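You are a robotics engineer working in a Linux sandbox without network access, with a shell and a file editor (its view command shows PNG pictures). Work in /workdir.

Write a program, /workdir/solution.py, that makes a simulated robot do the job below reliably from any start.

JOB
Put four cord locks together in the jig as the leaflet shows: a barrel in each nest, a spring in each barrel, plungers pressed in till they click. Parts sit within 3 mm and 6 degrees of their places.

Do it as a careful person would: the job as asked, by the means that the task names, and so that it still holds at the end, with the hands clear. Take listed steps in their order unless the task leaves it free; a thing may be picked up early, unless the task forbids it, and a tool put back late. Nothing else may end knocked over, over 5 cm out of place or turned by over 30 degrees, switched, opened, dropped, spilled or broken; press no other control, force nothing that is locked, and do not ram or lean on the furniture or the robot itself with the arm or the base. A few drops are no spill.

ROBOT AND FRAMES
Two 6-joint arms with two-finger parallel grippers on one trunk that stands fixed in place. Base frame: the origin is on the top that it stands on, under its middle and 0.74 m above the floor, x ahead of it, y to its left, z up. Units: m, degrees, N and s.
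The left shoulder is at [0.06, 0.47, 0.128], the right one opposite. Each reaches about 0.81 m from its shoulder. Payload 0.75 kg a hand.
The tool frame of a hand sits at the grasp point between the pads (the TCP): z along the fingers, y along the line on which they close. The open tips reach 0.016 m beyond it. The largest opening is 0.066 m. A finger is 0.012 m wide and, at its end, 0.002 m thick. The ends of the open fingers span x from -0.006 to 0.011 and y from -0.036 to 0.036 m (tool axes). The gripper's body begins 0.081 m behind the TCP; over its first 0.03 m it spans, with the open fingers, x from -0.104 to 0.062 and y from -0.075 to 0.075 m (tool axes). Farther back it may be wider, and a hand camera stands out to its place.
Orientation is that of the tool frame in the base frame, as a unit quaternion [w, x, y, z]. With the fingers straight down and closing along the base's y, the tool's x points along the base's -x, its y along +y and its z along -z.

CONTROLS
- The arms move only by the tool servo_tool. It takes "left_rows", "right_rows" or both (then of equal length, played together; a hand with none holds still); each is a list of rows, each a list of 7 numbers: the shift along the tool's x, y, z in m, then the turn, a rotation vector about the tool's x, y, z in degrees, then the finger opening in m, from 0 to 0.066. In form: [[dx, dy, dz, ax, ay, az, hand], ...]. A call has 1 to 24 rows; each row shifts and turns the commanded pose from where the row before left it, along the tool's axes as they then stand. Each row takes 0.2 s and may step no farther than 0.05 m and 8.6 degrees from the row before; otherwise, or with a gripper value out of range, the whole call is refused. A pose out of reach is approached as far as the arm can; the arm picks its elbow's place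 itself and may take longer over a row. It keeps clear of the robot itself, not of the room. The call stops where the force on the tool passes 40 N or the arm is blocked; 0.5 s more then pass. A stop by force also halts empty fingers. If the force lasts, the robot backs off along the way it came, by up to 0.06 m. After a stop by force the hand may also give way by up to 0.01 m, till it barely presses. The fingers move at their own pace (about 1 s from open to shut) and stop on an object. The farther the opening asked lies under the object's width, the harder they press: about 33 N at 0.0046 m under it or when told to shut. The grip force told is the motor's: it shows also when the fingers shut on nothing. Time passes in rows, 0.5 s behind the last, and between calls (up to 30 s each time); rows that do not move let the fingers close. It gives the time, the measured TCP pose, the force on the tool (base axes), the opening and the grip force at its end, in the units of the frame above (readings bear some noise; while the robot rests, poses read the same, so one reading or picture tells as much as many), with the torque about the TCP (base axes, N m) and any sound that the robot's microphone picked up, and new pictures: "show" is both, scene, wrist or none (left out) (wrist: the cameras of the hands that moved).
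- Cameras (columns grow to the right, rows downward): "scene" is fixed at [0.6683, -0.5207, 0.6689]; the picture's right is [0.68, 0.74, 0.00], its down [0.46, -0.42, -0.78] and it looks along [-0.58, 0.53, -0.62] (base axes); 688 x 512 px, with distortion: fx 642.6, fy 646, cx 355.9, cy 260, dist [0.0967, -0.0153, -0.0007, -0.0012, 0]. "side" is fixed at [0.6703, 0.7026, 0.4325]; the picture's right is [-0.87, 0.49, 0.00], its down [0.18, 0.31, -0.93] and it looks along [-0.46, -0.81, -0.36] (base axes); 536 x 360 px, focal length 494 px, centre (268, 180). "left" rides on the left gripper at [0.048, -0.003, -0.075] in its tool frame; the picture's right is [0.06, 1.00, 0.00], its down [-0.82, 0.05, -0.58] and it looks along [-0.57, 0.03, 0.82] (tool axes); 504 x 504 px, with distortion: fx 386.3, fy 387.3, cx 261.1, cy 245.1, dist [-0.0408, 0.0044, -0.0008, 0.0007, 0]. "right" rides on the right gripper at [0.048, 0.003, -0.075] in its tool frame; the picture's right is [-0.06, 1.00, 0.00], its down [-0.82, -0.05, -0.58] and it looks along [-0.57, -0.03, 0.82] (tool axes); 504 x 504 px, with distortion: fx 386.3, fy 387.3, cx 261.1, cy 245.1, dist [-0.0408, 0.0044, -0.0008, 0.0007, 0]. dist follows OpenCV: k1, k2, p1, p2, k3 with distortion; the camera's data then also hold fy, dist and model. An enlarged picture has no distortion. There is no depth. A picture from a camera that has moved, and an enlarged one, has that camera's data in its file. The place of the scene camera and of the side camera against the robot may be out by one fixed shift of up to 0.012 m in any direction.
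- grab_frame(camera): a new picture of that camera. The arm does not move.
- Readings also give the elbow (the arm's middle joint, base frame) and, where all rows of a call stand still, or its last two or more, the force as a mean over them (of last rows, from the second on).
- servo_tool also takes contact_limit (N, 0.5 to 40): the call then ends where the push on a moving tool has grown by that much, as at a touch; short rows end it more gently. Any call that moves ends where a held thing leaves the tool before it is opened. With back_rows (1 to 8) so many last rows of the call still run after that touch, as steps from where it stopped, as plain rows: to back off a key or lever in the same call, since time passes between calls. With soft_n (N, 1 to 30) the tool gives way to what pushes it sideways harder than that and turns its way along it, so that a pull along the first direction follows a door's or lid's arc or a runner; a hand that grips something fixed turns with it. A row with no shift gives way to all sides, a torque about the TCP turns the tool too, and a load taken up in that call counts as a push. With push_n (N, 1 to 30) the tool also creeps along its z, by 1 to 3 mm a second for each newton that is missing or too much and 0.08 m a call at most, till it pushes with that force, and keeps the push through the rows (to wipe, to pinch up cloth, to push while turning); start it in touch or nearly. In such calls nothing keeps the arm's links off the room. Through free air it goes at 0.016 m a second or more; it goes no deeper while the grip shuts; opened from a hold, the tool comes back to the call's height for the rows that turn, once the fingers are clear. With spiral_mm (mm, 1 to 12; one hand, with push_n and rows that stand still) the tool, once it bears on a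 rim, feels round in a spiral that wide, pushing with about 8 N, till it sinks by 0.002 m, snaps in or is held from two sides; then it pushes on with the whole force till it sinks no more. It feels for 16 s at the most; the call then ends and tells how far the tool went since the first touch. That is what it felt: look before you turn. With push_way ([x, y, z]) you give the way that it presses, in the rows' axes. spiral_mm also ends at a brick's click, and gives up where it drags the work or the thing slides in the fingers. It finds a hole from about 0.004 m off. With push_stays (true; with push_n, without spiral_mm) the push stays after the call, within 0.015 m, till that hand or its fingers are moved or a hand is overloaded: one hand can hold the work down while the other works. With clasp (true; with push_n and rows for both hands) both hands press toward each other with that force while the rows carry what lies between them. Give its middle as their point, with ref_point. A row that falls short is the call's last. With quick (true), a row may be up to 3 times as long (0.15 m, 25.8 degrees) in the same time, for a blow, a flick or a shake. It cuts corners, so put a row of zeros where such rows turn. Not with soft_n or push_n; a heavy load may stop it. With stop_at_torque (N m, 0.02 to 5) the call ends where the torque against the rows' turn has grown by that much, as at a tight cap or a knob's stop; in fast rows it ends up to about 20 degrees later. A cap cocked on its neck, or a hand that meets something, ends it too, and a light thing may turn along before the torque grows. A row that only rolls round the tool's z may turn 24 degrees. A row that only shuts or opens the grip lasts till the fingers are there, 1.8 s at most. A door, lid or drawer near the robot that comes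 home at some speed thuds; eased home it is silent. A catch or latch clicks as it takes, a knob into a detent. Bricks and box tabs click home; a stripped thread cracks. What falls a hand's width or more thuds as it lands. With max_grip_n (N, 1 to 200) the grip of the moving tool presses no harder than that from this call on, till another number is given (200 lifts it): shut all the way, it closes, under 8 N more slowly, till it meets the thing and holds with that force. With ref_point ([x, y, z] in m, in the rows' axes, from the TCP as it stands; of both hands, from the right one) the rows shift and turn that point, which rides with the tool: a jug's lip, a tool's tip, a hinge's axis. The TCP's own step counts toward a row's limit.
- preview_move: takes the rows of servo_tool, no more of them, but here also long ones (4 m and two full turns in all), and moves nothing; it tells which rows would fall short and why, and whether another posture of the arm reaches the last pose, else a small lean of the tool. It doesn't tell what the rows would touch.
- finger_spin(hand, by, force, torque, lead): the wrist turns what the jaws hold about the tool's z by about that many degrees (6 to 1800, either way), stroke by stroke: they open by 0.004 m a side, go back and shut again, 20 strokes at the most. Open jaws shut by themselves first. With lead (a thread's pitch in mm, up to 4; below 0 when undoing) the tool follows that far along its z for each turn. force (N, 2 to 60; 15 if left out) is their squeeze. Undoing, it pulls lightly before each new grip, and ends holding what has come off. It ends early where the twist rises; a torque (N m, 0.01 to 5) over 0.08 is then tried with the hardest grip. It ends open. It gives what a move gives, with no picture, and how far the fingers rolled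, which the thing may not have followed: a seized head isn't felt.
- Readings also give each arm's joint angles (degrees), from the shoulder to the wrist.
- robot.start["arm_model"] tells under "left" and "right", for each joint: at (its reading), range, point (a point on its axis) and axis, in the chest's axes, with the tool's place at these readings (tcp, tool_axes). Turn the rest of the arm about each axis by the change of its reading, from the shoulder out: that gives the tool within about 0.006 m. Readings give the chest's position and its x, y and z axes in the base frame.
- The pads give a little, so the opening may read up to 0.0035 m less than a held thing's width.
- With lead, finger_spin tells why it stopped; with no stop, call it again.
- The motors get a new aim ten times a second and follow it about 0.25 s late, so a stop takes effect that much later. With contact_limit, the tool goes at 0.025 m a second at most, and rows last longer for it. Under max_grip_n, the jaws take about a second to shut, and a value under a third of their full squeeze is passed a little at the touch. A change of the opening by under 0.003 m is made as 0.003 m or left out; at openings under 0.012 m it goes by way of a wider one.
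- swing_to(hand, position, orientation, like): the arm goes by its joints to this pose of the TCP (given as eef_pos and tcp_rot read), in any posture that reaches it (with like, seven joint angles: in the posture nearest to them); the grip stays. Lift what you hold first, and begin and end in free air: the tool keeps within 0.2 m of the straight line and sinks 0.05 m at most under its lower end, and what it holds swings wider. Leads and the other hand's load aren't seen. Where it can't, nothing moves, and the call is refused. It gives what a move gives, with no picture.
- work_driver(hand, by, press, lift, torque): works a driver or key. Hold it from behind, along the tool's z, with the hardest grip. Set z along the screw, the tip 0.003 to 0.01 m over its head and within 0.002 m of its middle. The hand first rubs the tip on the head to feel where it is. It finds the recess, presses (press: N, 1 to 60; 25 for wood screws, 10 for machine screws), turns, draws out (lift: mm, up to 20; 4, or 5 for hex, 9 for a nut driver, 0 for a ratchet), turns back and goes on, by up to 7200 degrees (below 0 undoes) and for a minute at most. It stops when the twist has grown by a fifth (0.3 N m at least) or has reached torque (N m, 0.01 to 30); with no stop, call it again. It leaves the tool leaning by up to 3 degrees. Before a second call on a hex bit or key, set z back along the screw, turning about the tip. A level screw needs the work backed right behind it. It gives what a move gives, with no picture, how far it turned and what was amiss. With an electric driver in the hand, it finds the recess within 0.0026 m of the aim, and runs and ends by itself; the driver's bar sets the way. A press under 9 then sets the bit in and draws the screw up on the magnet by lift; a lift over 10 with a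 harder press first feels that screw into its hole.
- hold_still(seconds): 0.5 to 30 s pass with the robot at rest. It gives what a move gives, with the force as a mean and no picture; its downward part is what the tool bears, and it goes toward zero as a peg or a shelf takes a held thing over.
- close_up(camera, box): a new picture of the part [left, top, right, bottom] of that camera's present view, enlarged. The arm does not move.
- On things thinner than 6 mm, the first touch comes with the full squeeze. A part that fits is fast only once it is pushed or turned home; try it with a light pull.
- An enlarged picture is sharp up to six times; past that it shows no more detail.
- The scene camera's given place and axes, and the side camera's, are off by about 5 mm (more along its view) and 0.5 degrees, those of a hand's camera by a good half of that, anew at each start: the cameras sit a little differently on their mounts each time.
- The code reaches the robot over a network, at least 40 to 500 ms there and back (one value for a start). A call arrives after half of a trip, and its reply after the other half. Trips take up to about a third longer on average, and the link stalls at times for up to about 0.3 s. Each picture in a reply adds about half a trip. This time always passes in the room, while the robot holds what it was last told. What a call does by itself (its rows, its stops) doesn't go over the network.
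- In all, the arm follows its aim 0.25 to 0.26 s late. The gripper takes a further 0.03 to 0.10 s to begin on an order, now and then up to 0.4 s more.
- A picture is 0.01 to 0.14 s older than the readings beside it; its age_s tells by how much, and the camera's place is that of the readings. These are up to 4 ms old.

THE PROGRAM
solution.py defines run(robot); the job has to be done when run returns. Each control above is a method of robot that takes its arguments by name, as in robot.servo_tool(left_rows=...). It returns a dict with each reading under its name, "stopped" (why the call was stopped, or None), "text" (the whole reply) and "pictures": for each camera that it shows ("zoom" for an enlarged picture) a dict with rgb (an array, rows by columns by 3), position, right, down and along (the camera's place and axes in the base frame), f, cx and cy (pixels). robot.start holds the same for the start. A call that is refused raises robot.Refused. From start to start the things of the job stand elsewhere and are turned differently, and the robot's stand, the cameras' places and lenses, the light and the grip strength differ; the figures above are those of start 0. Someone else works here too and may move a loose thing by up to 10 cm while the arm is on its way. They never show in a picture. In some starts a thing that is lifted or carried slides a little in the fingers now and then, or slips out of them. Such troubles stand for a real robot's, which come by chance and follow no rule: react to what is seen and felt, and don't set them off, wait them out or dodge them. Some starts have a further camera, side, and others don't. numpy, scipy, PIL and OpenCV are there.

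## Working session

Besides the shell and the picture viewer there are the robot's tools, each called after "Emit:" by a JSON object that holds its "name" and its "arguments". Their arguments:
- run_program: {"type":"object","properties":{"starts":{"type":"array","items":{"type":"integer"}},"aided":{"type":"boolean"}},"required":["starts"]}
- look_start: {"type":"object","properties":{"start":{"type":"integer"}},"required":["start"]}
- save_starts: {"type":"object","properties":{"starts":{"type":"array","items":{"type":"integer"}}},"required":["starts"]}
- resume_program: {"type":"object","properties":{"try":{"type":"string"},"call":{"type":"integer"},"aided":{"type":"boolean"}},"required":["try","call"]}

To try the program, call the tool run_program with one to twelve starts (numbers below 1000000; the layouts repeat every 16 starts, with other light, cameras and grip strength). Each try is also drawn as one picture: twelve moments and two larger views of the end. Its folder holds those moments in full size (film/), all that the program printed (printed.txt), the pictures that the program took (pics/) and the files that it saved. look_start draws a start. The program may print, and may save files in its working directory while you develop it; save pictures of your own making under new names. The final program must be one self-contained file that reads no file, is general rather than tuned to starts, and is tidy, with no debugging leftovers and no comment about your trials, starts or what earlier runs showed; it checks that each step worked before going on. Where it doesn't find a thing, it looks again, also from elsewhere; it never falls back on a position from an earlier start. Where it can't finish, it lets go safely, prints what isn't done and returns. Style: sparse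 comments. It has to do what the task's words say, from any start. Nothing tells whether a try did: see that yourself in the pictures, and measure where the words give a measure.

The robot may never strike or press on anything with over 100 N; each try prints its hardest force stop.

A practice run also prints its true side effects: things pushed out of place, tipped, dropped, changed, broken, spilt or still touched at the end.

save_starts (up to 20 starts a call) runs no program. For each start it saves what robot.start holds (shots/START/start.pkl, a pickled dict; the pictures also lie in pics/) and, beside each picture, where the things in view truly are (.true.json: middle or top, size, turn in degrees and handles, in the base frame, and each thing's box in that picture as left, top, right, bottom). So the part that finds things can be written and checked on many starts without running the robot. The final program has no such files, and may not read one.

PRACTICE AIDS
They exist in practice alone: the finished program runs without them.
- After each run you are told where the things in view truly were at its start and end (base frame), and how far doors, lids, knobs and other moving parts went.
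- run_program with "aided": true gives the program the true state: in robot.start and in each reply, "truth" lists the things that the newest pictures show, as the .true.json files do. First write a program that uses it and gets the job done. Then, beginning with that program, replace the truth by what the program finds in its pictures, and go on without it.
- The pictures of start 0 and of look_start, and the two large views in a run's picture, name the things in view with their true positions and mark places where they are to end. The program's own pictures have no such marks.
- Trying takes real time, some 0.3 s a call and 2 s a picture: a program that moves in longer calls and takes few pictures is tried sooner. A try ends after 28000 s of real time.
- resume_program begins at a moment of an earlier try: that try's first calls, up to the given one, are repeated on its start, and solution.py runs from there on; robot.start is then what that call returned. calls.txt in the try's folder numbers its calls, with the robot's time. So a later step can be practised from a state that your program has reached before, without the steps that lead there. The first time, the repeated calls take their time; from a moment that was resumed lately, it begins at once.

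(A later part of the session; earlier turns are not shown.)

Emit:
{"name": "run_program", "arguments": {"starts": [18,20,3,6,7,10,12,13,15,30], "aided": true}}

```text
start 18: the program ran to its end; ended at 1420 s after 809 calls; force stops 0; side effects: none; picture: runs/016_start18/film.png
truly, at the start (base frame, m): cord lock barrel middle [-0.006, 0.318, 0.016], turned -109.0 degrees; steel spring middle [0.101, 0.315, 0.008], turned -78.0 degrees; cord lock barrel middle [-0.028, 0.149, 0.016], turned -60.0 degrees; steel spring middle [0.053, 0.137, 0.008], turned -58.0 degrees; cord lock barrel middle [0.043, 0.29, 0.016], turned -78.0 degrees; steel spring middle [0.195, 0.199, 0.008], turned -68.0 degrees; cord lock barrel middle [0.057, 0.23, 0.016], turned -106.0 degrees; steel spring middle [0.207, 0.294, 0.008], turned -87.0 degrees; cord lock plunger middle [-0.043, -0.066, 0.014], turned -126.0 degrees; cord lock plunger middle [0.05, -0.129, 0.014], turned -91.0 degrees; cord lock plunger middle [0.237, -0.164, 0.014], turned -71.0 degrees; cord lock plunger middle [0.163, -0.184, 0.014], turned -82.0 degrees; shock cord reel middle [0.5, -0.43, 0.043], turned 30.0 degrees; shock cord reel middle [0.52, -0.31, 0.043], turned 154.0 degrees; leaflet middle [0.389, 0.012, 0.133], turned -86.0 degrees
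truly, at the end (base frame, m): cord lock barrel middle [0.124, 0.124, 0.026], turned -90.0 degrees; cord lock barrel middle [0.124, -0.044, 0.026], turned -90.0 degrees; steel spring middle [0.123, -0.045, 0.021], turned 23.0 degrees; cord lock barrel middle [0.124, 0.068, 0.026], turned 90.0 degrees; cord lock barrel middle [0.124, 0.012, 0.026], turned -90.0 degrees; cord lock plunger middle [0.124, -0.044, 0.043], turned 89.0 degrees; cord lock plunger middle [0.124, 0.068, 0.043], turned -91.0 degrees; cord lock plunger middle [0.124, 0.124, 0.043], turned -91.0 degrees; cord lock plunger middle [0.124, 0.012, 0.043], turned 90.0 degrees; shock cord reel middle [0.5, -0.43, 0.043], turned 30.0 degrees; shock cord reel middle [0.52, -0.31, 0.043], turned 154.0 degrees
All four cord locks are put together.

start 20: the program ran to its end; ended at 821 s after 644 calls; force stops 0; side effects: none; picture: runs/016_start20/film.png
truly, at the start (base frame, m): cord lock barrel middle [0.04, 0.293, 0.016], turned -113.0 degrees; steel spring middle [0.024, 0.22, 0.008], turned -68.0 degrees; cord lock barrel middle [0.028, 0.159, 0.016], turned -64.0 degrees; steel spring middle [0.093, 0.269, 0.008], turned -64.0 degrees; cord lock barrel middle [0.087, 0.344, 0.016], turned -69.0 degrees; cord lock barrel middle [0.099, 0.221, 0.016], turned -58.0 degrees; steel spring middle [0.191, 0.096, 0.008], turned -99.0 degrees; cord lock plunger middle [0.203, -0.051, 0.014], turned -124.0 degrees; cord lock plunger middle [0.046, -0.153, 0.014], turned -121.0 degrees; cord lock plunger middle [0.161, -0.149, 0.014], turned -122.0 degrees; cord lock plunger middle [0.032, -0.254, 0.014], turned -109.0 degrees; shock cord reel middle [0.5, -0.43, 0.043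], turned 30.0 degrees; shock cord reel middle [0.52, -0.31, 0.043], turned 154.0 degrees; leaflet middle [0.417, 0.158, 0.133], turned -104.0 degrees
truly, at the end (base frame, m): cord lock barrel middle [0.124, 0.012, 0.026], turned -90.0 degrees; steel spring middle [0.124, 0.068, 0.021], turned 27.0 degrees; cord lock barrel middle [0.124, 0.124, 0.026], turned -90.0 degrees; cord lock barrel middle [0.124, 0.068, 0.026], turned -90.0 degrees; cord lock barrel middle [0.124, -0.044, 0.026], turned -90.0 degrees; cord lock plunger middle [0.124, 0.124, 0.043], turned -89.0 degrees; cord lock plunger middle [0.124, 0.012, 0.043], turned -90.0 degrees; cord lock plunger middle [0.124, 0.068, 0.043], turned -90.0 degrees; cord lock plunger middle [0.124, -0.044, 0.043], turned -91.0 degrees; shock cord reel middle [0.5, -0.43, 0.043], turned 30.0 degrees; shock cord reel middle [0.52, -0.31, 0.043], turned 154.0 degrees; leaflet middle [0.417, 0.158, 0.133], turned -104.0 degrees
All four cord locks are put together.

start 3: the program ran to its end; ended at 840 s after 580 calls; force stops 0; side effects: none; picture: runs/016_start3/film.png
truly, at the start (base frame, m): cord lock barrel middle [0.265, -0.283, 0.016], turned 96.0 degrees; steel spring middle [0.059, -0.191, 0.008], turned 62.0 degrees; cord lock barrel middle [0.27, -0.114, 0.016], turned 80.0 degrees; steel spring middle [0.044, -0.102, 0.008], turned 115.0 degrees; cord lock barrel middle [0.235, -0.21, 0.016], turned 64.0 degrees; steel spring middle [-0.034, -0.255, 0.008], turned 66.0 degrees; cord lock barrel middle [0.159, -0.159, 0.016], turned 97.0 degrees; steel spring middle [-0.019, -0.14, 0.008], turned 70.0 degrees; cord lock plunger middle [0.21, 0.202, 0.014], turned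 120.0 degrees; cord lock plunger middle [0.191, 0.314, 0.014], turned 121.0 degrees; cord lock plunger middle [0.043, 0.221, 0.014], turned 85.0 degrees; cord lock plunger middle [0.027, 0.289, 0.014], turned 79.0 degrees
truly, at the end (base frame, m): cord lock barrel middle [0.126, -0.074, 0.026], turned 90.0 degrees; steel spring middle [0.126, -0.017, 0.021], turned 36.0 degrees; cord lock barrel middle [0.126, -0.018, 0.026], turned -90.0 degrees; steel spring middle [0.125, 0.094, 0.021], turned -29.0 degrees; cord lock barrel middle [0.126, 0.038, 0.026], turned -90.0 degrees; steel spring middle [0.126, -0.074, 0.021], turned 166.0 degrees; cord lock barrel middle [0.126, 0.094, 0.026], turned 90.0 degrees; cord lock plunger middle [0.126, -0.074, 0.043], turned 89.0 degrees; cord lock plunger middle [0.126, 0.038, 0.043], turned 91.0 degrees; cord lock plunger middle [0.126, -0.018, 0.043], turned 91.0 degrees; cord lock plunger middle [0.126, 0.094, 0.043], turned 89.0 degrees
All four cord locks are put together.

start 6: the program ran to its end; ended at 1251 s after 797 calls; force stops 0; side effects: none; picture: runs/016_start6/film.png
truly, at the start (base frame, m): cord lock barrel middle [0.259, -0.132, 0.016], turned 118.0 degrees; steel spring middle [0.1, -0.271, 0.008], turned 127.0 degrees; cord lock barrel middle [0.307, -0.151, 0.016], turned 134.0 degrees; steel spring middle [0.205, -0.062, 0.008], turned 82.0 degrees; cord lock barrel middle [0.245, -0.226, 0.016], turned 96.0 degrees; steel spring middle [-0.032, -0.167, 0.008], turned 106.0 degrees; cord lock barrel middle [0.134, -0.201, 0.016], turned 93.0 degrees; steel spring middle [0.066, -0.239, 0.008], turned 55.0 degrees; cord lock plunger middle [0.248, 0.205,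 0.014], turned 117.0 degrees; cord lock plunger middle [0.036, 0.233, 0.014], turned 82.0 degrees; cord lock plunger middle [0.162, 0.203, 0.014], turned 68.0 degrees; cord lock plunger middle [0.169, 0.295, 0.014], turned 123.0 degrees
truly, at the end (base frame, m): cord lock barrel middle [0.115, 0.23, 0.011], turned 173.0 degrees; cord lock barrel middle [0.126, -0.074, 0.026], turned 90.0 degrees; steel spring middle [0.116, 0.235, 0.01], turned 175.0 degrees; cord lock barrel middle [0.126, 0.038, 0.026], turned 90.0 degrees; steel spring middle [0.126, -0.018, 0.021], turned 58.0 degrees; cord lock barrel middle [0.126, -0.018, 0.026], turned 90.0 degrees; cord lock plunger middle [0.126, -0.074, 0.043], turned 89.0 degrees; cord lock plunger middle [0.126, 0.038, 0.043], turned 90.0 degrees; cord lock plunger middle [0.126, -0.018, 0.043], turned -89.0 degrees; cord lock plunger middle [0.124, 0.089, 0.025], turned -82.0 degrees
All four cord locks are put together.

start 7: the program ran to its end; ended at 818 s after 614 calls; force stops 0; side effects: none; picture: runs/016_start7/film.png
truly, at the start (base frame, m): cord lock barrel middle [0.245, -0.272, 0.016], turned 63.0 degrees; steel spring middle [0.035, -0.216, 0.008], turned 118.0 degrees; cord lock barrel middle [0.265, -0.198, 0.016], turned 87.0 degrees; steel spring middle [0.169, -0.217, 0.008], turned 71.0 degrees; cord lock barrel middle [0.182, -0.26, 0.016], turned 60.0 degrees; steel spring middle [0.089, -0.256, 0.008], turned 119.0 degrees; cord lock barrel middle [0.285, -0.079, 0.016], turned 76.0 degrees; steel spring middle [0.135, -0.233, 0.008], turned 120.0 degrees; cord lock plunger middle [0.051, 0.153, 0.014], turned 108.0 degrees; cord lock plunger middle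 [0.229, 0.144, 0.014], turned 97.0 degrees; cord lock plunger middle [0.172, 0.2, 0.014], turned 89.0 degrees; cord lock plunger middle [0.217, 0.201, 0.014], turned 98.0 degrees
truly, at the end (base frame, m): cord lock barrel middle [0.126, -0.018, 0.026], turned -90.0 degrees; steel spring middle [0.126, 0.038, 0.021], turned -167.0 degrees; cord lock barrel middle [0.126, -0.074, 0.026], turned 90.0 degrees; steel spring middle [0.126, 0.094, 0.021], turned 9.0 degrees; cord lock barrel middle [0.126, 0.038, 0.026], turned -90.0 degrees; steel spring middle [0.125, -0.074, 0.021], turned 30.0 degrees; cord lock barrel middle [0.126, 0.094, 0.026], turned 90.0 degrees; steel spring middle [0.126, -0.018, 0.021], turned 28.0 degrees; cord lock plunger middle [0.126, -0.018, 0.043], turned -89.0 degrees; cord lock plunger middle [0.126, -0.074, 0.043], turned 90.0 degrees; cord lock plunger middle [0.126, 0.094, 0.043], turned 90.0 degrees; cord lock plunger middle [0.126, 0.038, 0.043], turned 91.0 degrees
All four cord locks are put together.

start 10: the program ran to its end; ended at 764 s after 603 calls; force stops 0; side effects: none; picture: runs/016_start10/film.png
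truly, at the start (base frame, m): cord lock barrel middle [0.244, -0.269, 0.016], turned 59.0 degrees; steel spring middle [0.119, -0.215, 0.008], turned 62.0 degrees; cord lock barrel middle [0.274, -0.068, 0.016], turned 84.0 degrees; steel spring middle [0.139, -0.159, 0.008], turned 67.0 degrees; cord lock barrel middle [0.224, -0.176, 0.016], turned 108.0 degrees; steel spring middle [0.123, -0.287, 0.008], turned 56.0 degrees; cord lock barrel middle [0.172, -0.233, 0.016], turned 98.0 degrees; steel spring middle [0.055, -0.175, 0.008], turned 99.0 degrees; cord lock plunger middle [0.064, 0.144, 0.014], turned 94.0 degrees; cord lock plunger middle [0.069, 0.208, 0.014], turned 126.0 degrees; cord lock plunger middle [0.041, 0.091, 0.014], turned 115.0 degrees; cord lock plunger middle [0.227, 0.245, 0.014], turned 69.0 degrees
truly, at the end (base frame, m): cord lock barrel middle [0.126, 0.038, 0.026], turned -90.0 degrees; steel spring middle [0.125, -0.018, 0.021], turned -19.0 degrees; cord lock barrel middle [0.126, -0.074, 0.026], turned 90.0 degrees; steel spring middle [0.126, 0.094, 0.021], turned 154.0 degrees; cord lock barrel middle [0.126, 0.094, 0.026], turned 90.0 degrees; steel spring middle [0.126, -0.073, 0.021], turned -36.0 degrees; cord lock barrel middle [0.126, -0.018, 0.026], turned 90.0 degrees; steel spring middle [0.127, 0.038, 0.021], turned -180.0 degrees; cord lock plunger middle [0.126, -0.018, 0.043], turned -89.0 degrees; cord lock plunger middle [0.126, 0.038, 0.043], turned 91.0 degrees; cord lock plunger middle [0.126, 0.094, 0.043], turned 91.0 degrees; cord lock plunger middle [0.126, -0.074, 0.043], turned 89.0 degrees
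All four cord locks are put together.

start 12: the program ran to its end; ended at 1504 s after 731 calls; force stops 0; side effects: none; picture: runs/016_start12/film.png
truly, at the start (base frame, m): cord lock barrel middle [-0.009, 0.332, 0.016], turned -104.0 degrees; steel spring middle [0.124, 0.221, 0.008], turned -96.0 degrees; cord lock barrel middle [-0.039, 0.239, 0.016], turned -55.0 degrees; steel spring middle [0.176, 0.229, 0.008], turned -113.0 degrees; cord lock barrel middle [0.105, 0.343, 0.016], turned -78.0 degrees; steel spring middle [0.142, 0.329, 0.008], turned -93.0 degrees; cord lock barrel middle [0.193, 0.168, 0.016], turned -71.0 degrees; steel spring middle [0.142, 0.253, 0.008], turned -96.0 degrees; cord lock plunger middle [-0.019, -0.162, 0.014], turned -63.0 degrees; cord lock plunger middle [0.213, -0.206, 0.014], turned -122.0 degrees; cord lock plunger middle [0.25, -0.125, 0.014], turned -100.0 degrees; cord lock plunger middle [0.038, -0.225, 0.014], turned -86.0 degrees; shock cord reel middle [0.5, -0.43, 0.043], turned 30.0 degrees; shock cord reel middle [0.52, -0.31, 0.043], turned 154.0 degrees; leaflet middle [0.378, 0.134, 0.133], turned -86.0 degrees
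truly, at the end (base frame, m): cord lock barrel middle [-0.009, 0.332, 0.016], turned -104.0 degrees; steel spring middle [0.124, 0.221, 0.008], turned -96.0 degrees; cord lock barrel middle [0.124, -0.044, 0.026], turned 90.0 degrees; steel spring middle [0.176, 0.229, 0.008], turned -113.0 degrees; cord lock barrel middle [0.124, 0.068, 0.026], turned -90.0 degrees; steel spring middle [0.142, 0.329, 0.008], turned -93.0 degrees; cord lock barrel middle [0.124, 0.012, 0.026], turned 90.0 degrees; steel spring middle [0.142, 0.253, 0.008], turned -96.0 degrees; cord lock plunger middle [-0.019, -0.162, 0.014], turned -63.0 degrees; cord lock plunger middle [0.213, -0.206, 0.014], turned -122.0 degrees; cord lock plunger middle [0.25, -0.125, 0.014], turned -100.0 degrees; cord lock plunger middle [0.038, -0.225, 0.014], turned -86.0 degrees; shock cord reel middle [0.5, -0.43, 0.043], turned 30.0 degrees; shock cord reel middle [0.52, -0.31, 0.043], turned 154.0 degrees; leaflet middle [0.378, 0.134, 0.133], turned -86.0 degrees
Stopped: no barrel could be put into nest 4
Not done: the barrel in nest 4, the spring in nest 1, the spring in nest 2, the spring in nest 3, the spring in nest 4, the plunger in nest 1, the plunger in nest 2, the plunger in nest 3, the plunger in nest 4

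start 13: the program ran to its end; ended at 709 s after 585 calls; force stops 0; side effects: none; picture: runs/016_start13/film.png
truly, at the start (base frame, m): cord lock barrel middle [0.284, -0.167, 0.016], turned 82.0 degrees; steel spring middle [-0.017, -0.203, 0.008], turned 123.0 degrees; cord lock barrel middle [0.206, -0.136, 0.016], turned 75.0 degrees; steel spring middle [0.159, -0.175, 0.008], turned 55.0 degrees; cord lock barrel middle [0.182, -0.263, 0.016], turned 99.0 degrees; steel spring middle [0.122, -0.286, 0.008], turned 114.0 degrees; cord lock barrel middle [0.228, -0.182, 0.016], turned 111.0 degrees; steel spring middle [0.034, -0.211, 0.008], turned 58.0 degrees; cord lock plunger middle [0.062, 0.15, 0.014], turned 106.0 degrees; cord lock plunger middle [0.172, 0.279, 0.014], turned 111.0 degrees; cord lock plunger middle [0.231, 0.133, 0.014], turned 74.0 degrees; cord lock plunger middle [0.191, 0.145, 0.014], turned 88.0 degrees
truly, at the end (base frame, m): cord lock barrel middle [0.126, -0.018, 0.026], turned -90.0 degrees; steel spring middle [0.126, 0.038, 0.021], turned 37.0 degrees; cord lock barrel middle [0.126, 0.038, 0.026], turned 90.0 degrees; cord lock barrel middle [0.126, -0.074, 0.026], turned 90.0 degrees; cord lock barrel middle [0.126, 0.094, 0.026], turned 90.0 degrees; cord lock plunger middle [0.126, 0.038, 0.043], turned 91.0 degrees; cord lock plunger middle [0.126, 0.094, 0.043], turned 90.0 degrees; cord lock plunger middle [0.126, -0.018, 0.043], turned 91.0 degrees; cord lock plunger middle [0.126, -0.074, 0.043], turned 90.0 degrees
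All four cord locks are put together.

start 15: the program ran to its end; ended at 932 s after 598 calls; force stops 0; side effects: none; picture: runs/016_start15/film.png
truly, at the start (base frame, m): cord lock barrel middle [0.284, -0.261, 0.016], turned 104.0 degrees; steel spring middle [0.137, -0.277, 0.008], turned 125.0 degrees; cord lock barrel middle [0.207, -0.089, 0.016], turned 60.0 degrees; steel spring middle [0.097, -0.229, 0.008], turned 98.0 degrees; cord lock barrel middle [0.284, -0.184, 0.016], turned 47.0 degrees; steel spring middle [0.005, -0.285, 0.008], turned 60.0 degrees; cord lock barrel middle [0.257, -0.087, 0.016], turned 61.0 degrees; steel spring middle [-0.02, -0.206, 0.008], turned 92.0 degrees; cord lock plunger middle [0.046, 0.094, 0.014], turned 115.0 degrees; cord lock plunger middle [0.2, 0.293, 0.014], turned 121.0 degrees; cord lock plunger middle [0.191, 0.198, 0.014], turned 71.0 degrees; cord lock plunger middle [0.146, 0.19, 0.014], turned 100.0 degrees
truly, at the end (base frame, m): cord lock barrel middle [0.126, -0.074, 0.026], turned 90.0 degrees; cord lock barrel middle [0.126, 0.094, 0.026], turned 90.0 degrees; cord lock barrel middle [0.126, 0.038, 0.026], turned -90.0 degrees; cord lock barrel middle [0.126, -0.018, 0.026], turned 90.0 degrees; cord lock plunger middle [0.126, 0.038, 0.043], turned 91.0 degrees; cord lock plunger middle [0.126, 0.094, 0.043], turned 91.0 degrees; cord lock plunger middle [0.126, -0.074, 0.043], turned 90.0 degrees; cord lock plunger middle [0.126, -0.018, 0.043], turned -89.0 degrees
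All four cord locks are put together.

start 30: the program ran to its end; ended at 896 s after 622 calls; force stops 0; side effects: none; picture: runs/016_start30/film.png
truly, at the start (base frame, m): cord lock barrel middle [0.199, -0.107, 0.016], turned 91.0 degrees; steel spring middle [-0.02, -0.238, 0.008], turned 105.0 degrees; cord lock barrel middle [0.301, -0.146, 0.016], turned 110.0 degrees; steel spring middle [0.014, -0.109, 0.008], turned 91.0 degrees; cord lock barrel middle [0.138, -0.232, 0.016], turned 110.0 degrees; steel spring middle [0.055, -0.111, 0.008], turned 79.0 degrees; cord lock barrel middle [0.186, -0.199, 0.016], turned 61.0 degrees; steel spring middle [0.091, -0.251, 0.008], turned 85.0 degrees; cord lock plunger middle [0.052, 0.124, 0.014], turned 111.0 degrees; cord lock plunger middle [0.143, 0.314, 0.014], turned 105.0 degrees; cord lock plunger middle [0.014, 0.079, 0.014], turned 111.0 degrees; cord lock plunger middle [0.21, 0.212, 0.014], turned 123.0 degrees
truly, at the end (base frame, m): cord lock barrel middle [0.126, 0.094, 0.026], turned 90.0 degrees; steel spring middle [0.125, -0.074, 0.021], turned -162.0 degrees; cord lock barrel middle [0.126, -0.018, 0.026], turned -90.0 degrees; steel spring middle [0.127, -0.017, 0.021], turned -141.0 degrees; cord lock barrel middle [0.126, -0.074, 0.026], turned 90.0 degrees; cord lock barrel middle [0.126, 0.038, 0.026], turned -90.0 degrees; steel spring middle [0.126, 0.038, 0.021], turned 173.0 degrees; cord lock plunger middle [0.126, -0.074, 0.043], turned 89.0 degrees; cord lock plunger middle [0.126, 0.038, 0.043], turned -90.0 degrees; cord lock plunger middle [0.126, 0.094, 0.043], turned 91.0 degrees; cord lock plunger middle [0.126, -0.018, 0.043],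 turned 91.0 degrees
All four cord locks are put together.
```

```bash
cd /workdir && ps aux | grep -c ev3 && cat tmp/ev3.txt | tail -5; wc -l src/*.py
```

```text
1
1174.539974451065 502 missed Counter({'spring': 25, 'barrel': 18, 'plunger': 6})
[(('barrel', 'barrel', False), 1), (('barrel', 'barrel', True), 333), (('barrel', 'near', True), 4), (('plunger', 'near', True), 4), (('plunger', 'plunger', True), 294), (('spring', 'barrel', False), 1), (('spring', 'near', False), 1), (('spring', 'near', True), 11), (('spring', 'spring', False), 14), (('spring', 'spring', True), 364)]
  103 src/a_geom.py
  123 src/b_shape.py
  174 src/c_view.py
   36 src/d_kin.py
  259 src/e_arm.py
  123 src/f_room.py
  122 src/g_parts.py
  205 src/h_job.py
  435 src/i_work.py
 1580 total
```

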